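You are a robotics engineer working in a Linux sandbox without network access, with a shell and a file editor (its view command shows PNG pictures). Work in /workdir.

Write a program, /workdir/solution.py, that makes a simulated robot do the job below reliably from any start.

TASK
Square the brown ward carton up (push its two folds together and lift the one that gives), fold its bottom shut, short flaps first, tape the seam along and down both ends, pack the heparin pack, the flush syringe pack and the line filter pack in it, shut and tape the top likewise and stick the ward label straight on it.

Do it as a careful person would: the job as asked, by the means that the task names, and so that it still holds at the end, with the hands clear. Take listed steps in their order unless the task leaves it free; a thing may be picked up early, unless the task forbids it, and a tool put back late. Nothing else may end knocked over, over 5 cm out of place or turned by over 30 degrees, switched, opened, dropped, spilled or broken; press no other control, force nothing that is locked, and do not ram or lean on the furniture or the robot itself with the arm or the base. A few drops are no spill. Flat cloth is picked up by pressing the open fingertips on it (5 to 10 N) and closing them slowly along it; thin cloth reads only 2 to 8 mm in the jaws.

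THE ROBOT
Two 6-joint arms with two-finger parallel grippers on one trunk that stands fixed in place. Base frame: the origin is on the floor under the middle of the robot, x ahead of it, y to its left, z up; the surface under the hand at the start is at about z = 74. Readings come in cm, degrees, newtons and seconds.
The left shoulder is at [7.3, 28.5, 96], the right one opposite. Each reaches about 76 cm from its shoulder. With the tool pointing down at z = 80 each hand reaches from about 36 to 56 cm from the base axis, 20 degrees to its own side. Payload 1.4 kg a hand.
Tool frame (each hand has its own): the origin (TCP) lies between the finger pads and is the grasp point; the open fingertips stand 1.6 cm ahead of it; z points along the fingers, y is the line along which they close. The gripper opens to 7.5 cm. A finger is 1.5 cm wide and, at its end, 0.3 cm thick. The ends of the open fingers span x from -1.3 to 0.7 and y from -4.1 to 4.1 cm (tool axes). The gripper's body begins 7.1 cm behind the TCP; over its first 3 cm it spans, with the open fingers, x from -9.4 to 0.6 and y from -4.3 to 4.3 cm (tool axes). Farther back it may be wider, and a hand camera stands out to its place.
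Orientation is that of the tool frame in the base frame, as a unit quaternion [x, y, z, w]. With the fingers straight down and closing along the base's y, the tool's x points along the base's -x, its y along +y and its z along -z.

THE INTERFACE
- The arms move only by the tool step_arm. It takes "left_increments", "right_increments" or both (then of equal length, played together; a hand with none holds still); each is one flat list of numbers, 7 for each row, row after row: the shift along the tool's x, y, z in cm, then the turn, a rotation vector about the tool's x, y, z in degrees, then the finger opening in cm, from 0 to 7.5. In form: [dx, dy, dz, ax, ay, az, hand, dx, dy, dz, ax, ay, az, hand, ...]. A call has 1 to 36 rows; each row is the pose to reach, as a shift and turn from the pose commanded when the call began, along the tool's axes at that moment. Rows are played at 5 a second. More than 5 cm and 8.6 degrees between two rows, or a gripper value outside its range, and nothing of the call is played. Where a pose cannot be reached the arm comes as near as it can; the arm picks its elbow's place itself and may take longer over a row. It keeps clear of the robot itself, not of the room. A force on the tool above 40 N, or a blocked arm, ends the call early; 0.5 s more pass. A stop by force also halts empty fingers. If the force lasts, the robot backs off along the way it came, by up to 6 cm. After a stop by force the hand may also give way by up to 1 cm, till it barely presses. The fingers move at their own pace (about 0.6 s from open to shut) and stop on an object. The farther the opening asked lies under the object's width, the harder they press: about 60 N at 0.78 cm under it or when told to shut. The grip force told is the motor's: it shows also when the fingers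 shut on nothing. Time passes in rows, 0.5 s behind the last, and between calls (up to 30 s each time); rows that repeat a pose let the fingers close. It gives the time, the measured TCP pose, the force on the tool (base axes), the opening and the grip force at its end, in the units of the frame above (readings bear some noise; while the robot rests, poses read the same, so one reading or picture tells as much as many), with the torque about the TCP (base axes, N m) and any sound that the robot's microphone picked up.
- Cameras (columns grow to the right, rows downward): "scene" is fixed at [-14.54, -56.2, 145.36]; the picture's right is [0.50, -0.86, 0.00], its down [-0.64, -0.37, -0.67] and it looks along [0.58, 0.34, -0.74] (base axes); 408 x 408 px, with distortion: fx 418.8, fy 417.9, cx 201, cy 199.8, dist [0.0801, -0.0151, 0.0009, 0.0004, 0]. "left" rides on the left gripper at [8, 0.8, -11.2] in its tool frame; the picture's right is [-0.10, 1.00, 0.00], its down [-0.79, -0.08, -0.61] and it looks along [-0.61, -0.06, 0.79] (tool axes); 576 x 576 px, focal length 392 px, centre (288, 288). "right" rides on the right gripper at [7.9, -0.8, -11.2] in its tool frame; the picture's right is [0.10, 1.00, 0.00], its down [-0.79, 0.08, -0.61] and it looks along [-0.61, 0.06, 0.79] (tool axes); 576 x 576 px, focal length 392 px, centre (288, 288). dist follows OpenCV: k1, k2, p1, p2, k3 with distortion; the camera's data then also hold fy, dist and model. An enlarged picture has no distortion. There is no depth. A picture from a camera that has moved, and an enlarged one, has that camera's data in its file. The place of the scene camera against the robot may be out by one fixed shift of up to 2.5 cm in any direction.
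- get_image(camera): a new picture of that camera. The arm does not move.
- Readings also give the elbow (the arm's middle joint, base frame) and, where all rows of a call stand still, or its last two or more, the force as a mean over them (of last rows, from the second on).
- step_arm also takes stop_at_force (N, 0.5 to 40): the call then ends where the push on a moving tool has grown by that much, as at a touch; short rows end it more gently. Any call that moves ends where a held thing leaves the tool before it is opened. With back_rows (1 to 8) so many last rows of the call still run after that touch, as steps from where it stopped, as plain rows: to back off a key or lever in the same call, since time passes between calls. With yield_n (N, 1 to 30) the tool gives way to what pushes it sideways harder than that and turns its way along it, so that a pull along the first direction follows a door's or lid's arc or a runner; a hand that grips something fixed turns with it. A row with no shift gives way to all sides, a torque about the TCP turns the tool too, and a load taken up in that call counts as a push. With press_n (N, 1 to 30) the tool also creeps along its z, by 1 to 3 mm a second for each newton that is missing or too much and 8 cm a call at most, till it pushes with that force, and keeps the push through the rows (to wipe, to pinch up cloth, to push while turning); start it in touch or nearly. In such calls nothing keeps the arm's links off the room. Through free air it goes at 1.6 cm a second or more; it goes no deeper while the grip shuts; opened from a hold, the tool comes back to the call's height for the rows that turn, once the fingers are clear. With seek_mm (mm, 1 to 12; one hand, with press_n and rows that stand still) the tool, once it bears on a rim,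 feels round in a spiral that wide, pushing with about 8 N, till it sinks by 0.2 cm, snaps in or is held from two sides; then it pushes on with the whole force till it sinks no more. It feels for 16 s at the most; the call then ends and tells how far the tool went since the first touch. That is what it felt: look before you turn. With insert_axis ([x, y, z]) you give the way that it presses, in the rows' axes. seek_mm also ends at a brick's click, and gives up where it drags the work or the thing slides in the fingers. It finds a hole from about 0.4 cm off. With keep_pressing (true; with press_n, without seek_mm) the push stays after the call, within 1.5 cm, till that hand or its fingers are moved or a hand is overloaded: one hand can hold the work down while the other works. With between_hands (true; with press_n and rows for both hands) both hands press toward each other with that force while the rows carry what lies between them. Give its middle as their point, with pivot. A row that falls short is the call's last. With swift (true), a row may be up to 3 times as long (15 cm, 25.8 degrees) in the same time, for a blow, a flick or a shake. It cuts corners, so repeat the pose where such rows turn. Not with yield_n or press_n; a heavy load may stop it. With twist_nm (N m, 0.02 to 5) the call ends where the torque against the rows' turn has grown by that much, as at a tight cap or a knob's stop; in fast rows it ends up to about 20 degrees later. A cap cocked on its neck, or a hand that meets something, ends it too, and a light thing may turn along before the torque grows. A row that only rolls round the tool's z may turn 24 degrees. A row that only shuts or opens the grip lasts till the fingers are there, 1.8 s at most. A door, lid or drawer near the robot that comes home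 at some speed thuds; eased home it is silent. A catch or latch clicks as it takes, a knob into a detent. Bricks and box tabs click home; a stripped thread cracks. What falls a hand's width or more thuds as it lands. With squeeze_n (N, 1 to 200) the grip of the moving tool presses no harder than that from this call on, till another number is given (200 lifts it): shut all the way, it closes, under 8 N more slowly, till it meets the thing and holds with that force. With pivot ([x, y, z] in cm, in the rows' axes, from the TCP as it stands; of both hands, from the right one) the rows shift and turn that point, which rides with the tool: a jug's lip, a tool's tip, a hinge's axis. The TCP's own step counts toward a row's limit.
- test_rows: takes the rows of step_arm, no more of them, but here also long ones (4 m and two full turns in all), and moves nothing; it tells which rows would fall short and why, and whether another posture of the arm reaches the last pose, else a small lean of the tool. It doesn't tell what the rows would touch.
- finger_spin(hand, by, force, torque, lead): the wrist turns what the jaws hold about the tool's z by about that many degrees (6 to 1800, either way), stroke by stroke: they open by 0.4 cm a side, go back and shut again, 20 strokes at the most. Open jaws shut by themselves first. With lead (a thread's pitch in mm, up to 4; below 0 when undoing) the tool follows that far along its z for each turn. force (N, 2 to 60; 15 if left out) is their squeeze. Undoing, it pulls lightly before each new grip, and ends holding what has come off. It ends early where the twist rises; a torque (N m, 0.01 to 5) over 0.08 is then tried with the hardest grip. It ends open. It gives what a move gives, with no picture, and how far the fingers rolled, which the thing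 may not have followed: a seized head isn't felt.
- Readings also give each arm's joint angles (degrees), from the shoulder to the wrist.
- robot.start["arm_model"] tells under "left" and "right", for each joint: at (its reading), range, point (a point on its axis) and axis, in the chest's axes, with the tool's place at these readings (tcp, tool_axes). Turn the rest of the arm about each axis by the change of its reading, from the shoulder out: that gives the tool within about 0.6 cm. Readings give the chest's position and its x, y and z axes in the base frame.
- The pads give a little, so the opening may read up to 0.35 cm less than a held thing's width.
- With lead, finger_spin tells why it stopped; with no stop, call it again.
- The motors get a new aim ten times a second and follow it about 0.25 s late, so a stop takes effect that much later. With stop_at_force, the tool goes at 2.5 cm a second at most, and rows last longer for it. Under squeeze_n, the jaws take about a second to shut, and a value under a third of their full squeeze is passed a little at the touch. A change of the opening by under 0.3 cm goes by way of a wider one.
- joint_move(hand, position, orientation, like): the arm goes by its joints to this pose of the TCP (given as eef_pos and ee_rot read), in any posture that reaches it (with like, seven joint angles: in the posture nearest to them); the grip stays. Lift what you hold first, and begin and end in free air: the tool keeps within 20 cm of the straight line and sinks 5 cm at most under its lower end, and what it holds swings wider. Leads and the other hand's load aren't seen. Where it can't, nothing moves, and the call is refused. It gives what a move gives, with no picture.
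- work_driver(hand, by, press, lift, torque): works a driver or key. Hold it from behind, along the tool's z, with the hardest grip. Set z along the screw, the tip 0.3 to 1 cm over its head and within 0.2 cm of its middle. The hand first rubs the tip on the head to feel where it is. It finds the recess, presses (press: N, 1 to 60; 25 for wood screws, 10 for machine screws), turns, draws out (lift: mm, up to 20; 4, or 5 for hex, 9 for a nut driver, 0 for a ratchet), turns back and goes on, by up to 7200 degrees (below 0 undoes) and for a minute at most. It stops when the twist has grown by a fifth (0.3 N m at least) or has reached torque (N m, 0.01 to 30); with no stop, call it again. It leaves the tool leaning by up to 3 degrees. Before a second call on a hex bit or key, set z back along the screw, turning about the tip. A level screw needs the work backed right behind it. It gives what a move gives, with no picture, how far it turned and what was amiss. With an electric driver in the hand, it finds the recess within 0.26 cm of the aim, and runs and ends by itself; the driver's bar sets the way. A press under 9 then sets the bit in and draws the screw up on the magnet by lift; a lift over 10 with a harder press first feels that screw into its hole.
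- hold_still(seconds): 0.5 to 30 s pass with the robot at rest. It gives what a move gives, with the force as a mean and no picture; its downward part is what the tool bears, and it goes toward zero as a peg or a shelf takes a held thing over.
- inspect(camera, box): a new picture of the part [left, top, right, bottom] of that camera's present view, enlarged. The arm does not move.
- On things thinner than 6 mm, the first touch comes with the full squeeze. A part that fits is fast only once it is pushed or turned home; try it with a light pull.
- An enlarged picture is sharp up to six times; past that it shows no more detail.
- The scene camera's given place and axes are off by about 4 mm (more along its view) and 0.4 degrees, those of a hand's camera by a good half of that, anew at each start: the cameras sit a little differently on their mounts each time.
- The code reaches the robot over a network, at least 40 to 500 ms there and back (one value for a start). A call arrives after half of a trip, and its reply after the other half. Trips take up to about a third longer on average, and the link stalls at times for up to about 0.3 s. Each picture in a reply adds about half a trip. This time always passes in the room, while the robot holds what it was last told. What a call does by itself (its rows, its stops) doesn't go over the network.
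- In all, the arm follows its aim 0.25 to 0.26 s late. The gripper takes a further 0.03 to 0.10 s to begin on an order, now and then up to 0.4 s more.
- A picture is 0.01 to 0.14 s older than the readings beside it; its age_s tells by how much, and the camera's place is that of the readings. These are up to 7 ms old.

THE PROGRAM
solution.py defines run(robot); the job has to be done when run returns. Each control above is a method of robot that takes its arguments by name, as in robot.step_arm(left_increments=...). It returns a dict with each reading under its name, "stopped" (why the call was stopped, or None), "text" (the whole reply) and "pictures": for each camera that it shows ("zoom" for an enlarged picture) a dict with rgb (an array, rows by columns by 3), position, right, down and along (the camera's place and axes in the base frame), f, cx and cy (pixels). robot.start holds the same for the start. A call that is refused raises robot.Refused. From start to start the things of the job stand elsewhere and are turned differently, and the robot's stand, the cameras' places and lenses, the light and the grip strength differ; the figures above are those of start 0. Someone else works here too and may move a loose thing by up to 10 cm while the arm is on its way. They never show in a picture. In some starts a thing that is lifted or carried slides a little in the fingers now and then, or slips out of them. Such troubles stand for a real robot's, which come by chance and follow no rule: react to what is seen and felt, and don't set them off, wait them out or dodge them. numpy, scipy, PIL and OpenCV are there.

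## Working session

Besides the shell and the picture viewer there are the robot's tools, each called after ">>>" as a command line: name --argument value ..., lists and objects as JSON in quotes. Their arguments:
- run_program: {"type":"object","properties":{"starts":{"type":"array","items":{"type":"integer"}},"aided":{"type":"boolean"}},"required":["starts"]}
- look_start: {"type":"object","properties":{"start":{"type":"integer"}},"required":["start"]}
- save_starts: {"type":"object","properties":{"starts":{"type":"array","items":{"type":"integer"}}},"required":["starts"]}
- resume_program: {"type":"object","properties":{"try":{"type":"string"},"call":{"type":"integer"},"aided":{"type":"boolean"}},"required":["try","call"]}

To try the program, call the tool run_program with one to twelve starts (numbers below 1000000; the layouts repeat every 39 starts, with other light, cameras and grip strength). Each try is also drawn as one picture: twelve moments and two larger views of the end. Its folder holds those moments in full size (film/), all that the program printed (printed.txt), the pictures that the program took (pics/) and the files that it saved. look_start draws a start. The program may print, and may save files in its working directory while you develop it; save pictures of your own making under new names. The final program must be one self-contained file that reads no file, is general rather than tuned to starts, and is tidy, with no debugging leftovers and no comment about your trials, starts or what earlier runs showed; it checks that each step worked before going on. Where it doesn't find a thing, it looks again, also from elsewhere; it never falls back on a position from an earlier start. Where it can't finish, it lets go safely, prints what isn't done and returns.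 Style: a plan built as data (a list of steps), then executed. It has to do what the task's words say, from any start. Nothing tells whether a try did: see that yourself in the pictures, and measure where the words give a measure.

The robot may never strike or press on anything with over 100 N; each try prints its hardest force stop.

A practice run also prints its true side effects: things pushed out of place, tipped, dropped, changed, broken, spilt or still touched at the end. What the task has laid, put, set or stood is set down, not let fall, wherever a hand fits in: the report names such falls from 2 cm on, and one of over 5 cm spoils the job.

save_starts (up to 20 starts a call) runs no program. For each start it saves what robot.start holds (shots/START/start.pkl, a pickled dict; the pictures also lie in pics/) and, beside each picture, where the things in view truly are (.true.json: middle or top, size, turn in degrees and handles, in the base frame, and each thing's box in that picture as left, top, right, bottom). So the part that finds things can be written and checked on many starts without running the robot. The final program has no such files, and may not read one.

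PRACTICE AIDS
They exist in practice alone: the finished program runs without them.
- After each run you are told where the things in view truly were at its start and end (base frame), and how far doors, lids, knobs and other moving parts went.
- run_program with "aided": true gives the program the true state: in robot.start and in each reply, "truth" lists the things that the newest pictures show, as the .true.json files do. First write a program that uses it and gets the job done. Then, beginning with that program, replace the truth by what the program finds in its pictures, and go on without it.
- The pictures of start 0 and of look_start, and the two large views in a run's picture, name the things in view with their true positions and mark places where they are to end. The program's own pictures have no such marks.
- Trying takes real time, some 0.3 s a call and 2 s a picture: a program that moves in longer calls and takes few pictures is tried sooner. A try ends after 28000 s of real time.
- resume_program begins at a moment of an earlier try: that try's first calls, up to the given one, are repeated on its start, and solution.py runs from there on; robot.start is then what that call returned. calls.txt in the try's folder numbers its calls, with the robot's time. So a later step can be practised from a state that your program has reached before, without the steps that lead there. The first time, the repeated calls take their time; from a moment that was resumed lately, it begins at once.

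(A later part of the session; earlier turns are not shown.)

```bash
cd /workdir && cat src/c_room.py src/f_scene.py src/g_slide.py
```

```text
# ---------------------------------------------------------------- keeping clear of things

def pointing(azimuth, pitch, roll=0):
    """Tool axes for fingers that point this far below the horizon; without roll the camera hangs under them."""
    return axes(heading(azimuth, -pitch), x=heading(azimuth, -pitch - 90)) @ turn(Z * roll)


def radial(hand, point):
    return bearing(point - shoulder(hand))


def post(hand, azimuth, reach, height, pitch, roll=0):
    return Pose(shoulder(hand) * [1, 1, 0] + heading(azimuth) * reach + Z * height, pointing(azimuth, pitch, roll))


def postures(hand, point, swings, pitches, rolls=(0,), pitch=None):
    """Tool axes for work at a point, each with a cost for how far it is from the plainest."""
    pitch = np.mean(pitches) if pitch is None else pitch
    return [(abs(a) * 0.008 + abs(p - pitch) * 0.015 + abs(r) * 0.004, pointing(radial(hand, point) + a, p, r))
            for a, p, r in product(swings, pitches, rolls)]


EMPTY = np.zeros((0, 4))


class Mover(Arms):
    """Chooses postures and ways that keep clear of the boxes in self.things."""

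    def __init__(self, robot):
        super().__init__(robot)
        self.things, self.load, self.sag = {}, {hand: EMPTY for hand in SIDE}, 0

    def home(self, hand):
        """Where a hand rests: drawn in, and turned as far to its own side as the room allows."""
        poses = [post(hand, azimuth, 20, 98, 96) for azimuth in ((-10, -24, -38) if hand == 'left' else (-60,))]
        wall = self.things.get('left wall')
        return next((pose for pose in poses if wall and Obstacles({'wall': wall}).nearest(arm_balls(hand, pose, OPEN))[0] > 6), poses[-1])

    def resting(self, hand):
        return arm_balls(hand, self.home(hand), OPEN)

    def balls(self, hand, pose=None, opening=None, q=None):
        pose, opening = pose or self.command[hand], self.opening[hand] if opening is None else opening
        opening = self.width(hand) if len(self.load[hand]) else opening
        return np.vstack([arm_balls(hand, pose, opening, q), carried(pose - Z * self.sag, self.load[hand])])

    def gauge(self, hand, opening=None, skip=(), other=None, extra=(), apart=1):
        """A function that gives the least clearance (cm) of the arm at some poses, and what limits it.

        Five degrees to a joint's end count as 1 cm, and so do 2.5 cm to the other arm beyond what they are to keep apart."""
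        obstacles = Obstacles({**TRUNK, **self.things, **dict(extra), 'table': Box(Pose(Z * (TABLE - 10)), (400, 400, 20))}, skip)
        other = self.balls(OTHER[hand]) if other is None else other

        def room(poses, floor=-99):
            angles, least = [], (99, '')
            for pose in poses:
                q, margin = inverse(hand, pose)
                angles.append(q)
                least = min(least, (margin / 5, 'reach'))
                if least[0] <= floor:
                    return least
            for pose, q in zip(poses, angles):
                balls = self.balls(hand, pose, opening, q)
                least = min(least, obstacles.nearest(balls), (99 if 'arm' in skip else (between(balls, other) - apart) / 2.5, 'arm'))
                if least[0] <= floor:
                    break
            return least
        return room

    def best(self, hand, choices, poses, enough=2.5, **options):
        """Of (cost, choice) pairs the one whose poses have the most room for their cost: (score, choice, room, limit)."""
        best, gauge = (-99, None, -99, 'reach'), self.gauge(hand, **options)
        for cost, choice in sorted(choices, key=lambda pair: pair[0]):
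            if enough - cost <= best[0]:
                break
            room, limit = gauge(poses(choice), best[0] + cost)
            score = min(room, enough, 4 * room - 1.5) - cost
            if score > best[0]:
                best = score, choice, room, limit
        return best

    def too_close(self, hand, poses, opening):
        """Asks the robot about poses near the other arm. If it refuses them, returns the gap that they leave."""
        opening, other = self.opening[hand] if opening is None else opening, self.balls(OTHER[hand])
        gaps = [between(arm_balls(hand, pose, opening), other) for pose in poses]
        rows = [(self.for_motors(hand, pose), opening) for pose, gap in zip(poses, gaps) if gap < 9]
        if rows and 'other arm' in self.call('test_rows', **{hand + '_increments': self.increments(hand, rows[::1 + len(rows) // 36])})['text']:
            return max(min(gaps), 0.1)
        return None

    def choose(self, hand, choices, poses, **options):
        apart = 1
        for _ in range(6):
            _, choice, room, limit = self.best(hand, choices, poses, apart=apart, **options)
            if room < 0.1:
                break
            refused = 'other' not in options and 'arm' not in options.get('skip', ()) and self.too_close(hand, poses(choice), options.get('opening'))
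            if not refused:
                return choice
            apart = refused + 0.5
        raise Trouble('no room for the %s hand (%s)' % (hand, limit))

    def route(self, hand, goal, opening=None, skip=()):
        """A path to the goal that keeps clear of everything."""
        start, opening = self.command[hand], self.opening[hand] if opening is None else opening
        gauge = self.gauge(hand, opening, skip)
        ends = [(pose.p, gauge([pose])[0] - 0.3) for pose in (start, goal)]
        want = np.clip(min(room for _, room in ends), 1.2, 2.5)

        def clearance(poses, floor):
            """Near its ends a way may be as tight as they are."""
            least = 99
            for pose in poses:
                room = gauge([pose])[0]
                if room < min(there + 0.2 * max(0, np.linalg.norm(pose.p - end) - 2) for end, there in ends):
                    least = min(least, room)
                if least <= floor:
                    break
            return least

        def raised(pose, up, back):
            return pose + (Z * up - pose.R[:, 2] * back)

        lifts = [(0, 0), (5, 0), (0, 6), (6, 6), (12, 0), (12, 8), (20, 6)]
        ways = [(sum(a) + sum(b), [raised(p, *lift) for p, lift in ((start, a), (goal, b)) if any(lift)]) for a in lifts for b in lifts]
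        ways = [way for _, way in sorted(ways, key=lambda pair: pair[0])]
        middle = (inverse(hand, start)[0] + inverse(hand, goal)[0]) / 2
        spread = np.random.default_rng(0).normal(size=(150, 6)) * [20, 25, 25, 25, 20, 30]
        for k, q in enumerate(np.clip(middle + spread, LIMITS[:, 0] + 15, LIMITS[:, 1] - 15)):
            way = ways[k % 25]
            ways.append(way[:1] + [forward(hand, q)[0]] + way[1:])
        best, score = None, 0.3
        for way in ways:
            if clearance(way, score) <= score:
                continue
            try:
                path = self.swing(hand, *way, goal, opening=opening)
            except Trouble:
                continue
            room = clearance([pose for pose, _ in path], score)
            if room > score and not self.too_close(hand, [pose for pose, _ in path], opening):
                best, score = path, room
            if score >= want:
                break
        if best is None:
            raise Trouble('no free way for the %s hand (%s)' % (hand, gauge([start, goal])[1]))
        return [(start, opening)] * (5 if opening < self.opening[hand] - 1 else 0) + best

    def travel(self, hand, goal, opening=None, skip=()):
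        self.lag[hand] = Pose()
        self.take_stock(hand)
        if max(self.command[hand].gap(goal)) < 0.5 and opening in (None, self.opening[hand]):
            return
        self.play({hand: self.route(hand, goal, opening, skip)})

    def arrive(self, hand, goal, opening=None, skip=()):
        self.travel(hand, goal, opening, skip)
        self.settle(hand)

    def rest(self, *hands):
        for hand in hands:
            self.travel(hand, self.home(hand))


# ---------------------------------------------------------------- keeping track of things

POSTS = [('right', -68, 19, 98, 98, 0), ('left', -32, 34, 106, 70, 0), ('right', -25, 21, 100, 92, 25), ('right', 15, 26, 104, 78, -25),
         ('right', 12, 32, 110, 62, 0), ('right', -55, 24, 103, 80, 0), ('left', -52, 34, 107, 70, 20), ('left', -60, 26, 102, 86, -20)]
MORE_POSTS = [('left', 0, 22, 99, 94, 0), ('left', -15, 27, 104, 76, 0), ('left', 5, 27, 104, 76, 0), ('left', -30, 26, 100, 92, 0),
              ('left', 25, 27, 104, 76, 0), ('left', -40, 42, 106, 62, 0), ('right', -90, 22, 100, 90, 0), ('right', -40, 30, 104, 76, 0),
              ('right', 0, 40, 104, 66, 0)]


class Scene(Eyes):
    def __init__(self, robot):
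        super().__init__(robot)
        self.places, self.desk, self.carton, self.other_shapes = {}, None, None, ()

    def put(self, name, place):
        """Notes where a thing lies on the table; None, if it no longer does."""
        self.places.pop(name, None)
        self.things = {key: box for key, box in self.things.items() if not key.startswith(name)}
        if place is not None:
            self.places[name] = np.array((*place.p[:2], place.yaw) if isinstance(place, Pose) else place, float)
            self.things.update({'%s %d' % (name, k): box for k, (_, box) in enumerate(parts_of(name, place))})

    def stand(self, carton):
        self.carton, self.other_shapes = carton, ()
        self.things = {key: box for key, box in self.things.items() if not key.startswith('carton')}
        if carton:
            self.things.update(carton.boxes())

    def screens(self):
        return list(self.carton.boxes().values()) if self.carton else []

    def spot(self, views, name):
        """Looks for a thing in the pictures, on this job's part of the table."""
        def allowed(point):
            point = [point[0], point[1], TABLE]
            near = name not in self.places or np.hypot(*(self.places[name][:2] - point[:2])) < 26
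            return near and self.desk.margin(point) > -2 and (name not in PACKS or self.desk.frame.local(point)[1] > self.desk.border + 15)

        if name in PACKS:
            others = [box for other, place in self.places.items() if other in (*PACKS, 'tape gun') and other != name for _, box in parts_of(other, place)]
            views = [view.without(others) for view in views]
        found = search(views, name, allowed, self.places.get(name), self.screens())
        if not found or found[1] < (0.72 if name in PACKS else 0.68):
            return None
        period = 360 if name in ('tape gun', 'ward label') else 180
        usual = self.places[name][2] if name in self.places else self.desk.yaw + 90
        return np.r_[found[0][:2], usual + wrap(found[0][2] - usual, period)]

    def refine(self, views, fresh):
        """Fits all things to the pictures, starting from these fresh places. False, if the pictures do not bear those out."""
        guess = {**self.places, **fresh}

        def model(values):
            return [part for name, place in zip(guess, values.reshape(-1, 3)) for part in parts_of(name, place)]

        spread = [(3, 3, 10) if name in fresh else (1, 1, 3) for name in guess]
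        fit = Fit(views, model, np.ravel(list(guess.values())), np.ravel(spread), self.calibration, screens=self.screens())
        places, doubts = (dict(zip(guess, numbers.reshape(-1, 3))) for numbers in (fit.values, fit.doubt))
        for name in fresh:
            others = [box for other in places if other != name for _, box in parts_of(other, places[other]) if type(box) is Box]
            count, share = agreement(views, parts_of(name, places[name]), self.screens() + others)
            if count < 12 or share < 0.45 or doubts[name][2] > 5:
                return False
        self.learn(fit)
        for name, place in places.items():
            self.put(name, place)
        return True

    def survey(self):
        self.things, views = {'what may stand on the table': Box(Pose([50, 0, 80]), (200, 200, 12))}, []
        for hand, *numbers in POSTS:
            self.travel(hand, post(hand, *numbers), 0)
            views += self.look(hand)
        more = list(MORE_POSTS)
        while not self.map_table(views):
            free = [(hand, *numbers) for hand, *numbers in more if self.gauge(hand)([post(hand, *numbers)])[0] > 1]
            if not free:
                raise Trouble('could not find: ' + ', '.join(name for name in SHAPES if name not in self.places))
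            for hand, *numbers in free[:2]:
                more.remove((hand, *numbers))
                self.travel(hand, post(hand, *numbers))
                views += self.look(hand)
        self.gun_home = self.places['tape gun']

    def map_table(self, views):
        """Finds the table and all the things in the pictures; True, if none is missing."""
        found = search(views, 'flat carton', lambda point: True)
        if not found:
            return False
        fit = Fit(views, lambda place: parts_of('flat carton', place), found[0], (5, 5, 10), self.calibration, (40, 28, 18, 10, 6, 4, 3))
        self.desk, self.places = Desk(views, fit.values), {}
        self.things.update(self.desk.boxes)
        views = [view.without(self.desk.boxes.values()) for view in views]
        self.places['flat carton'] = np.r_[fit.values[:2], self.desk.yaw + 90 + wrap(fit.values[2] - self.desk.yaw - 90, 180)]
        for name in ['tape gun', 'ward label', *PACKS, *PACKS]:
            self.places.pop(name, None)
            place = self.spot(views, name)
            if place is not None:
                self.places[name] = place
            elif name not in PACKS:
                return False
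            if name == 'tape gun':
                self.desk.border = self.desk.frame.local(carried(foot(place), BALLS[name])[:, :3])[:, 1].min() - 7
        if len(self.places) < len(SHAPES):
            return False
        self.things = {**self.desk.boxes, 'other work': Box(self.desk.frame @ Pose([60, self.desk.border - 30, 0]), (200, 60, 18))}
        return self.refine(views, dict(self.places))

    def middle(self, name):
        return foot(self.places[name]).at(Z * MARKS[name][1])

    def locate(self, name, hand, views=()):
        """Finds a thing anew: in these pictures, else by looking for it from farther and farther off. Returns how far it has moved."""
        before, views = self.places[name], list(views)
        for eye, distance in [(None, 0)] * bool(views) + [(hand, 34), (hand, 50), (OTHER[hand], 50), (hand, 62), (OTHER[hand], 62)]:
            if eye:
                if eye != hand:
                    self.rest(hand)
                with suppress(Trouble):
                    views += self.watch(eye, self.middle(name), distance + 10 * (name == 'flat carton'))
                if eye != hand:
                    self.rest(eye)
            latest = [view.without(self.desk.boxes.values()) for view in views[-2:]]
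            place = self.spot(latest, name) if latest else None
            if place is not None and self.refine(latest, {name: place}):
                return max(np.hypot(*(self.places[name] - before)[:2]), abs(self.places[name][2] - before[2]) / 6)
        raise Trouble('the %s is nowhere to be seen' % name)

    def fit_carton(self, views, carton, loose):
        """Fits a standing carton to the pictures; loose is how far its flaps may be from where they are expected."""
        guess, spread = carton.values, np.array([5, 5, 15, 1 + loose] + [0.5 + loose] * 4)
        screens = [box for name in self.places for _, box in parts_of(name, self.places[name]) if type(box) is Box]
        cover = Cover(views, ['card'], screens=screens)

        def model(values):
            return Carton(values, carton.height).parts()

        def covered(values):
            return cover.sums(model(values))[0] - 40 * (((values - guess) / spread) ** 2).sum()

        starts = guess + np.outer((0, -15, 15), np.eye(8)[2])
        _, values = max((climb(covered, start, (3, 3, 10, 0, 0, 0, 0, 0), 2) for start in starts), key=lambda pair: pair[0])
        fit = Fit(views, model, guess, spread, self.calibration, screens=screens, start=climb(covered, values, spread / 3, 2)[1])
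        print('   carton', fit.values.round(1), fit.count, round(fit.match, 2), carton_miss(fit.values))  #dev
        return fit

    def find_carton(self, *others, loose=4):
        """Looks at the standing carton with both hands, and from other places if that is not enough.

        Others are further shapes that it may have, if a flap did not go as it should. Returns the views."""
        views, self.other_shapes = [], self.other_shapes + others
        for distance, pitch in ((44, 55), (36, 75), (52, 35)):
            for hand in SIDE:
                views += self.watch(hand, self.carton.frame.at(0, 0, -1), distance, pitch)
            fits = []
            for carton in (self.carton, *self.other_shapes):
                if not fits or fits[0][0].match < 0.9:
                    fits.append((self.fit_carton(views[-4:], carton, loose), carton.height))
            fit, height = max(fits, key=lambda pair: pair[0].match)
            if fit.count > 50 and fit.match > 0.72 and max(fit.doubt[:3] / (1, 1, 2.5)) < 1:
                self.learn(fit)
                self.stand(Carton(fit.values, height))
                return views
        raise Trouble('the carton is not standing where it was')


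# ---------------------------------------------------------------- sliding things over the table under a fingertip

STEPS = [(i, j) for i in (-1, 0, 1) for j in (-1, 0, 1) if i or j]
SHIFTS = np.stack(np.meshgrid(*[np.arange(-33, 33.1, 1.5)] * 2, [0], indexing='ij'), axis=-1)[:, :, 0]
PRESS_SPOTS = {'flat carton': [(x, y, 1.1) for x in (-8, 0, 9) for y in (-4, 4)], 'tape gun': [HUB + heading(a) * 2.4 for a in range(0, 360, 90)],
               **{name: [np.array([s * (size[0] / 2 - 2.2), 0, size[2]]) for s in (0, -1, 1)] for name, (_, size) in PACKS.items()}}


class Slider(Scene):
    def slide_way(self, name, accept):
        """The frames along the easiest way to a place that is accepted."""
        start = foot(self.places[name])
        balls, obstacles = carried(start, BALLS[name]), Obstacles({**self.things, **(TRUNK if name in PACKS else {})}, (name,))
        gaps = np.array([obstacles.gaps((balls + np.insert(row, 3, 0, axis=1)[:, None]).reshape(-1, 4)).min(axis=0).reshape(len(row), -1).min(axis=1)
                         for row in SHIFTS])
        spots = start.p + SHIFTS
        reach = np.min([np.linalg.norm(spots - shoulder(hand) * [1, 1, 0] - Z * TABLE, axis=2) for hand in SIDE], axis=0)
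        toll = 1 + 12 * ramp(gaps, 2.5, 0) + 200 * ramp(gaps, 0, -4) + 500 * ((self.desk.margin(spots) < 4) | (reach > 69))
        cost, home = np.full(gaps.shape, np.inf), (len(gaps) // 2,) * 2
        cost[home] = 0
        for _ in range(70):
            around = np.pad(cost, 1, constant_values=np.inf)
            cost = np.min([cost] + [np.roll(around, step, (0, 1))[1:-1, 1:-1] + toll * np.hypot(*step) for step in STEPS], axis=0)
        for cell in zip(*np.unravel_index(np.argsort(cost, axis=None), cost.shape)):
            if cost[cell] < 450 and (gaps[cell] > 1.5 - 0.5 * self.setbacks or cell == home) and accept(start + SHIFTS[cell]):
                cells = [cell]
                while cells[-1] != home:
                    cells.append(min((tuple(np.clip(np.add(cells[-1], step), 0, len(cost) - 1)) for step in STEPS), key=cost.__getitem__))
                shifts = np.array([SHIFTS[cell] for cell in cells[::-1]])
                shifts[1:-1] = (shifts[:-2] + shifts[1:-1] + shifts[2:]) / 3
                return [start + shift for shift in shifts]
        return None

    def slide_poses(self, frames, choice):
        spot, R = choice
        return [placing(frame.at(spot), frame.R @ frames[0].R.T @ R, TIP) for frame in frames]

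    def slide_choice(self, name, frames, **options):
        """The hand, and its spot on the thing and its axes, that suit this way best; and the room they leave."""
        flat, results = name == 'flat carton', []
        keys = [frames[k] for k in sorted({0, len(frames) // 3, 2 * len(frames) // 3, len(frames) - 1})]
        for hand in SIDE:
            point = frames[len(frames) // 2].p
            if flat:
                ways = postures(hand, point, (-40, -20, 0, 20, 40), (55, 70)) + postures(hand, point, (0,), (90,), range(-90, 91, 30))
            else:
                ways = postures(hand, point, (-36, -18, 0, 18, 36), (48, 54, 66, 80, 95), (-90, -45, 0, 45, 90), 66)
            # A wide thing follows best when it is pressed at its front; a pack, which may tip, in its middle.
            costs = [0.4 * abs(spot[0]) if name in PACKS else 0.04 * (frames[0].at(spot) - frames[-1].at(spot)) @ frames[0].R @ unit(spot)
                     for spot in PRESS_SPOTS[name]]
            choices = [(cost + more, (spot, R)) for cost, R in ways for more, spot in zip(costs, PRESS_SPOTS[name])]
            results.append((*self.best(hand, choices, lambda choice: [pose + Z * 0.5 for pose in self.slide_poses(keys, choice)], enough=1.8,
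                                       opening=OPEN * flat, skip=(name, 'table')[:1 + flat], other=self.resting(OTHER[hand]), **options), hand))
        _, choice, room, _, hand = max(results, key=lambda result: result[0])
        return hand, choice, room

    def slide(self, name, frames, force):
        """Slides a thing along the frames and finds it anew. Stops short where no hand can follow."""
        hand, choice, room = self.slide_choice(name, frames)
        while room < 0.3 and len(frames) > 4:
            frames = frames[:len(frames) * 2 // 3]
            hand, choice, room = self.slide_choice(name, frames)
        if room < 0.1:
            raise Trouble('no hand gets at the ' + name)
        print('   slide', name, hand, frames[0].p[:2], frames[-1].p[:2], round(frames[-1].yaw - frames[0].yaw), 'room', round(room, 1))  #dev
        self.rest(OTHER[hand])
        back = Z * 3 - choice[1][:, 2] * 3
        self.arrive(hand, self.slide_poses(frames, choice)[0] + back, OPEN * (name == 'flat carton'))
        seen = self.command[hand]
        if self.locate(name, hand, self.look(hand)) > 2.5:
            return
        found = foot(self.places[name])
        error = found.at(choice[0]) - frames[0].at(choice[0])
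        poses = [pose + error * (1 - k / len(frames)) for k, pose in enumerate(self.slide_poses(frames, choice))]
        if self.command[hand].gap(seen)[0] > 3:
            self.travel(hand, poses[0] + back)
        self.move(hand, poses[0] + Z * 1.8, speed=2)
        self.settle(hand, tries=1)
        sink = self.touch(hand, poses[0] + Z * 0.8, -Z) - 0.8
        ahead = [ZERO] + [unit(b.p - a.p + 1e-6) for a, b in zip(poses, poses[1:])]
        self.move(hand, *[pushing(hand, pose - Z * sink, (way * 0.35 - Z) * force) for pose, way in zip(poses, ahead)], speed=1.2, spin=3, rows=2)
        self.move(hand, poses[-1] + Z * 1.5, poses[-1] + back, speed=1.5)
        self.put(name, (*frames[-1].p[:2], self.places[name][2] + wrap(frames[-1].yaw - frames[0].yaw)))
        self.locate(name, hand, self.look(hand))

    def shift_until(self, name, accept, force=7):
        """Slides a thing until its place is accepted; accept(frame, slack) is asked with more slack for a place yet to be reached."""
        for _ in range(5):
            if accept(foot(self.places[name]), 0):
                return
            frames = self.slide_way(name, lambda frame: accept(frame, 1))
            if not frames:
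                raise Trouble('there is no way to slide the ' + name)
            self.slide(name, frames, force)
        raise Trouble('the %s does not slide where it should' % name)
```

```bash
cd /workdir && cat src/h_square.py
```

```text
# ---------------------------------------------------------------- making room, and squaring the carton up

BODY = Box(Pose(Z * 2), (25, 19, 4)).balls()
FOOTPRINT = np.vstack([BODY, [(x, 9.5 * cos(a), 12.5 + 9.5 * sin(a), 3) for x in (-9, -3, 3, 9) for a in range(0, 360, 30)]])
WORK_ROOM = np.array([(-16, 0, 8, 4), (-18, 0, 15, 6), (-18, 0, 22, 6), (17, 0, 7, 4), (20, 0, 13, 6)], float)
TURN_ROOM = np.array([(-17, 0, 11, 5), (-24, 7, 14, 7), (20, 0, 13, 6)], float)
DWELL = 24  # rows for which a fold is held, so that it springs back less
LOWER_TIP = np.array([-0.3, -OPEN / 2, 1.6])
HOOK = axes(heading(-98, -48), x=heading(-8))


def hooking(flat, y, z):
    """The open left hand with its lower fingertip at the short bottom flap of the flat carton."""
    return flat @ placing(np.array([7, y, z]), HOOK, LOWER_TIP)


def on_flap(bend):
    """The left hand on that flap, seen from the flap's wall: x along the wall from its crease, y toward the flap, z outward."""
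    return Pose([3.5, 5.3, 0], turn(X * bend)) @ Pose([0, 6.5, 0], axes(heading(-98), x=X))


ALOFT = placing(np.array([44, -6, 107.0]), turn(Z * 50) @ turn(X * 10), on_flap(25).p)


def rolled(angle):
    return ALOFT @ Pose(ZERO, turn(Y * angle)) @ on_flap(np.interp(angle, (0, 90), (25, 12)))


def standing(site):
    """The left hand on the flap of the carton that stands at this site."""
    return site @ Pose([11, -7.5, 12.6], np.column_stack([Y, Z, X])) @ on_flap(26)


def lifting(flat, pinch):
    """The left hand's way up with the flap: it tips the flat carton, draws it from under the robot's crossbar and raises it."""
    tipped = pinch.turned(flat.R[:, 1] * -14, flat.at(X * -18.5))
    drawn = tipped + flat.R[:, 0] * np.clip((19 - flat.at(-18.5, 12.6, 0)[0]) / cos(flat.yaw), 0, 12)
    return [tipped, drawn, (drawn + Z * 7).toward(rolled(0), 0.1)]


def twisting(carton, wall, last, grip):
    """A hand's way onto a flap, and round its hinge with it."""
    return [carton.flap(wall) @ grip @ Pose(Z * -6)] + [carton.flap(wall, fold) @ grip for fold in np.linspace(carton.folds[wall], last, 5)]


def in_twist_way(carton, wall, last):
    """What of the carton a hand has to mind while it twists this flap to the last angle."""
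    if wall in ('inner', 'outer') and last > 0:
        return {'other flap': carton.boxes()['carton %s flap' % ('inner' if wall == 'outer' else 'outer')]}
    return {name[7:]: box for name, box in carton.boxes().items() if wall + ' flap' not in name}


class Squarer(Slider):
    flap_raised = False

    def packs_near(self, balls, margin=1.0):
        packs = [name for name in PACKS if name in self.places]
        return [name for name in packs if Obstacles({name: self.things[name + ' 0']}).nearest(balls)[0] < margin]

    def twist_room(self, carton, wall, pinch=None):
        hand, last, grips = pinch or PINCHES[wall]
        return self.best(hand, grips, partial(twisting, carton, wall, last), opening=0.5, skip=('pack', 'carton', 'gun', 'arm'),
                         extra=in_twist_way(carton, wall, last), enough=1.5)[2]

    def choose_sites(self):
        """Where the carton is to stand for taping, and where for being turned over and packed: in good reach and clear of what stays."""
        fixed, gun = Obstacles(self.things, ('pack', 'flat carton', 'gun')), Obstacles({key: self.things[key] for key in self.things if 'gun' in key})

        def cost(place, body, ends, farthest):
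            frame = foot(place)
            body, ends = carried(frame, body), carried(frame, ends)
            room = min(fixed.nearest(body)[0] - 1, fixed.nearest(ends)[0], gun.nearest(body)[0] - 1, self.desk.margin(body[:, :3]).min() + 2)
            left, right = np.hypot(*(frame.at(X * 11) - shoulder('left'))[:2]), np.hypot(*(frame.p - shoulder('right'))[:2])
            return (max(0, 2 - room) * 2 + max(0, left - farthest) * 0.8 + max(0, 34 - right) * 0.8 + max(0, right - 38) * 0.6
                    + len(self.packs_near(body)) * 0.15)

        def for_taping(place):
            return cost(place, BODY, WORK_ROOM, 53.5) + np.hypot(place[0] - 41, place[1] + 24) * 0.1 + abs(place[2] - 124) * 0.15

        def for_turning(place):
            return cost(place, FOOTPRINT, TURN_ROOM, 57) + np.hypot(*(place - self.site)[:2]) * 0.1 + abs(place[2] - 108) * 0.05

        def for_twisting(place):
            return for_turning(place) + max(0, 1.4 - self.twist_room(Carton([*place, 0, 0, 0, 0, 0], ON_BOTTOM), 'outer')) * 3

        spots = list(product(np.arange(32, 49, 1.5), np.arange(-36, -5, 1.5)))
        self.site = min((np.r_[spot, yaw] for spot in spots for yaw in (120, 124, 128)), key=for_taping)
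        self.turn_site = min(sorted((np.r_[spot, yaw] for spot in spots for yaw in (90, 96, 102, 108, 114)), key=for_turning)[:80], key=for_twisting)
        print('   sites', self.site, self.turn_site, round(for_taping(self.site), 1), round(for_turning(self.turn_site), 1), round(for_twisting(self.turn_site), 1))  #dev

    def claim(self):
        """Balls that fill what the carton needs at its sites."""
        return np.vstack([carried(foot(self.site), BODY), carried(foot(self.turn_site), np.vstack([FOOTPRINT, TURN_ROOM]))])

    def hook_keys(self, flat):
        return [hooking(flat, 14.1, 1), hooking(flat, 8.2, 3.5), hooking(flat, 16, 7), hooking(flat, 16.5, 8.5)]

    def choose_bench(self, chosen):
        """Where the flat carton has to lie for the left hand to get at its flap: where it is, else as chosen before, else anew."""
        here = self.places['flat carton']
        gauge = self.gauge('left', OPEN, ('pack', 'flat carton', 'table', 'arm'))

        def hand_room(flat, floor):
            room = gauge(self.hook_keys(flat), floor)[0]
            return min(room, gauge(lifting(flat, hooking(flat, 8.2, 3.5) @ Pose(Y * -3.6)))[0] + 1) if room > floor else room

        least = 1 + 0.3 * self.setbacks
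        if hand_room(foot(here), least) > least:
            return here
        if chosen is not None and np.hypot(*(chosen - here)[:2]) > 3:
            return chosen
        fixed, best = Obstacles(self.things, ('pack', 'flat carton')), (np.inf, None)
        for shift in sorted(product(range(-10, 19, 2), range(-20, 21, 2), range(-64, 33, 8)), key=lambda s: np.hypot(s[0], s[1]) + abs(s[2]) * 0.4):
            cost, flat = (np.hypot(*shift[:2]) + abs(shift[2]) * 0.4) * 0.1, foot(here + shift)
            if cost > best[0]:
                break
            room = min(hand_room(flat, least + 0.1), self.desk.margin(flat.p) - 8)
            if room > least + 0.1:
                balls = carried(flat, BALLS['flat carton'])
                room = min(room, fixed.nearest(balls)[0] + 1)
                best = min(best, (cost + max(0, 2.2 - room) * 2 + 0.5 * len(self.packs_near(balls)), tuple(here + shift)))
        if best[1] is None:
            raise Trouble('there is no place to square the carton')
        return np.array(best[1])

    def make_room(self):
        self.choose_sites()
        chosen = None
        for _ in range(7):
            chosen = self.choose_bench(chosen)
            here, bench = foot(self.places['flat carton']), foot(chosen)
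            frames = [here.toward(bench, share) for share in np.linspace(0, 1, 12)]
            moving = max(here.gap(bench)) > 0.1
            zones = [self.claim()] + [arm_balls('left', pose, OPEN) for pose in self.hook_keys(bench)]
            zones += [carried(frame, BALLS['flat carton']) for frame in frames[5::2] if moving]
            print('   bench', bench.p[:2], round(bench.yaw), moving)  #dev
            if self.clear_packs(np.vstack(zones)):
                continue
            if not moving:
                return
            self.slide('flat carton', frames, 8)
        raise Trouble('the flat carton does not slide to where it can be squared')

    def clear_packs(self, zone, names=PACKS):
        """Slides the packs out of the zone, and to where they can be fetched once the carton stands. True, if any had to move."""
        carton = Carton([*self.turn_site, 0, 0, 0, 0, 0], ON_BOTTOM).boxes()

        def fit(name):
            def accept(frame, slack):
                return (Obstacles({name: parts_of(name, frame)[0][1]}).nearest(zone)[0] > 0.8 + 1.7 * slack
                        and self.slide_choice(name, [frame], extra=carton)[2] > 0.6 + 0.8 * slack)
            return accept

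        amiss = [name for name in names if not fit(name)(foot(self.places[name]), 0)]
        for name in sorted(amiss, key=lambda name: -self.desk.frame.local(self.middle(name))[1]):
            self.shift_until(name, fit(name))
        return bool(amiss)

    def pin(self):
        """Finds the flat carton anew and pins it down with the right hand. Returns its frame and the right hand's pose."""
        for _ in range(3):
            self.rest('right')
            self.arrive('left', hooking(foot(self.places['flat carton']), 16.5, 8.5), OPEN)
            if self.locate('flat carton', 'left', self.look('left')) < 1.5:
                break
            self.make_room()
        flat = foot(self.places['flat carton'])
        self.travel('left', hooking(flat, 16, 7), OPEN)
        ways = postures('right', flat.p, range(-45, 46, 15), (50, 60, 70, 80), pitch=80) + postures('right', flat.p, (0,), (90,), range(-90, 91, 30))
        choices = [(cost + abs(x - 7) * 0.1 + abs(y + 2) * 0.1, placing(flat.at(x, y, 0.9), R, TIP)) for x in (7, 3, -1) for y in (-2, -5) for cost, R in ways]
        hands = np.vstack([arm_balls('left', pose, OPEN) for pose in self.hook_keys(flat)])
        pin = self.choose('right', choices, lambda pose: [pose + Z * 0.5, pose + Z * 4], opening=OPEN, skip=('flat carton', 'table'), other=hands, enough=1.6)
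        self.arrive('right', pin + Z * 4, OPEN)
        self.move('right', pin + Z, pushing('right', pin, -Z * 16), speed=1)
        print('   pin', flat.local(pin.at(TIP)))  #dev
        return flat, pin

    def nudge_flap(self, flat, height):
        """Presses the fingertip against the flap's edge and carries it up, so that it stays a little raised. False, if it met no edge."""
        def on_edge(bend, force):
            pose = hooking(flat, 5.3 + 7.1 * cos(bend), height + 7.1 * sin(bend))
            return pushing('left', pose, flat.R @ turn(X * bend) @ [0, -force, min(3, bend / 6)], LOWER_TIP)

        for y in (13.9, 13.2):
            self.move('left', hooking(flat, y, height), speed=0.6)
            self.settle('left', within=0.05)
        self.move('left', hooking(flat, 12.3, height), on_edge(0, 3), speed=0.4)
        tip = flat.local(self.pose('left').at(LOWER_TIP))
        truth('edge', round(height, 2), tip)  #dev
        met = tip[1] > 12
        if met:
            self.move('left', *[on_edge(bend, 5 - bend / 16) for bend in range(4, 41, 6)], speed=0.5)
            peek(self, 'nudged', flat.local(self.pose('left').at(LOWER_TIP)))  #dev
        self.move('left', hooking(flat, 15, self.command['left'].at(LOWER_TIP)[2] - TABLE + 0.5), speed=1)
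        return met

    def pinch_flap(self, flat, floor):
        """Hooks the raised flap up and shuts the fingers on it. Returns their opening."""
        self.move('left', hooking(flat, 14.2, floor + 1.3), speed=1.5)
        self.settle('left', tries=1)
        self.move('left', *[hooking(flat, 5.3 + r * cos(a), floor + 1.3 + r * sin(a)) for a, r in ((0, 6.4), (15, 5.6), (30, 4.8), (42, 3.9))], speed=0.5)
        start = self.command['left']
        self.play({'left': [(start @ Pose(Y * -3.6 * k / 8), OPEN * (1 - k / 8)) for k in range(1, 9)]}, squeeze_n=20)
        width = self.grip('left', 0)
        peek(self, 'pinched', round(width, 2))  #dev
        return width

    def take_flap(self):
        """The right hand pins the carton while the left one feels for the upper flap's edge, from above, and pinches that flap."""
        heights = list(np.arange(1.0, 0.2, -0.12))
        while heights:
            flat, pin = self.pin()
            self.move('left', hooking(flat, 14.2, 1.4), speed=2)
            self.settle('left', tries=1)
            floor = 1.1 - self.touch('left', hooking(flat, 14.2, 1.1), -Z, LOWER_TIP)
            self.move('left', hooking(flat, 14.2, floor + 1.5))
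            print('   floor', round(floor, 2))  #dev
            while heights and not self.flap_raised:
                self.flap_raised = self.nudge_flap(flat, floor + heights.pop(0))
            self.flap_raised = held = 0.1 < self.pinch_flap(flat, floor) < 0.52
            if not held:
                self.move('left', self.command['left'], self.command['left'] @ Pose(Z * -7), opening=3, speed=1.5, rows=3)
            self.move('right', pin + Z * 3, pin + Z * 7)
            if held:
                return
        raise Trouble('the flap of the flat carton could not be pinched')

    def swing_flap(self, *goals, **options):
        self.move('left', *goals, **options)
        if self.width('left') < 0.1:
            raise Slip('the carton has slipped from the fingers')

    def open_out(self, flat):
        """Lifts the carton by that flap and turns its wall up, while the right hand holds the opposite fold back."""
        self.swing_flap(*lifting(flat, self.command['left']), speed=1.5, spin=3)
        self.swing_flap(rolled(0), speed=2, spin=4)
        peek(self, 'aloft', ALOFT.at(7.5, 0, 0), ALOFT.at(-11, 0, 0))  #dev
        stop = placing(ALOFT.at(-18, 3, 0), pointing(30, 50), TIP)
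        self.travel('right', stop + Z * 6, 0)
        self.move('right', stop, speed=1.5)
        for angles in ((20, 45, 70, 90), (147,) * DWELL, (75,)):
            self.swing_flap(*map(rolled, angles), spin=5)
            peek(self, 'rolled', angles[-1])  #dev
        self.move('right', stop + Z * 4, post('right', -30, 28, 110, 52))
        self.rest('right')

    def set_down(self):
        site = foot(self.site) @ level(0, 3, 0, -9)
        over = standing(site) + (Z * 6 + site.R[:, 0] * 4)
        self.swing_flap(rolled(75).toward(over, 0.5) + Z * 4, over, speed=2, spin=5)
        peek(self, 'hanging', site.at(11, 0, 12.6), site.at(-11, 0, 12.6))  #dev
        self.move('left', standing(site) + Z * 1.5, standing(site) - Z * 0.3, speed=1)
        peek(self, 'down')  #dev
        self.play({'left': [(self.command['left'], opening) for opening in (1, 1, 1.6, 1.6, 2.5, 2.5, 4, 4)]})
        self.stand(Carton([*self.site, -6, -22, 0, 0, 0], ON_FLAPS))
        self.move('left', self.command['left'] @ Pose(Z * -6))
        self.find_carton()

    def square_up(self):
        if self.carton:
            return
        if self.flap_raised:
            self.locate('flat carton', 'right')
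        self.make_room()
        self.take_flap()
        self.rest('right')
        place = self.places['flat carton']
        self.put('flat carton', None)
        try:
            self.open_out(foot(place))
            self.set_down()
        finally:
            if not self.carton:
                self.put('flat carton', place)
```

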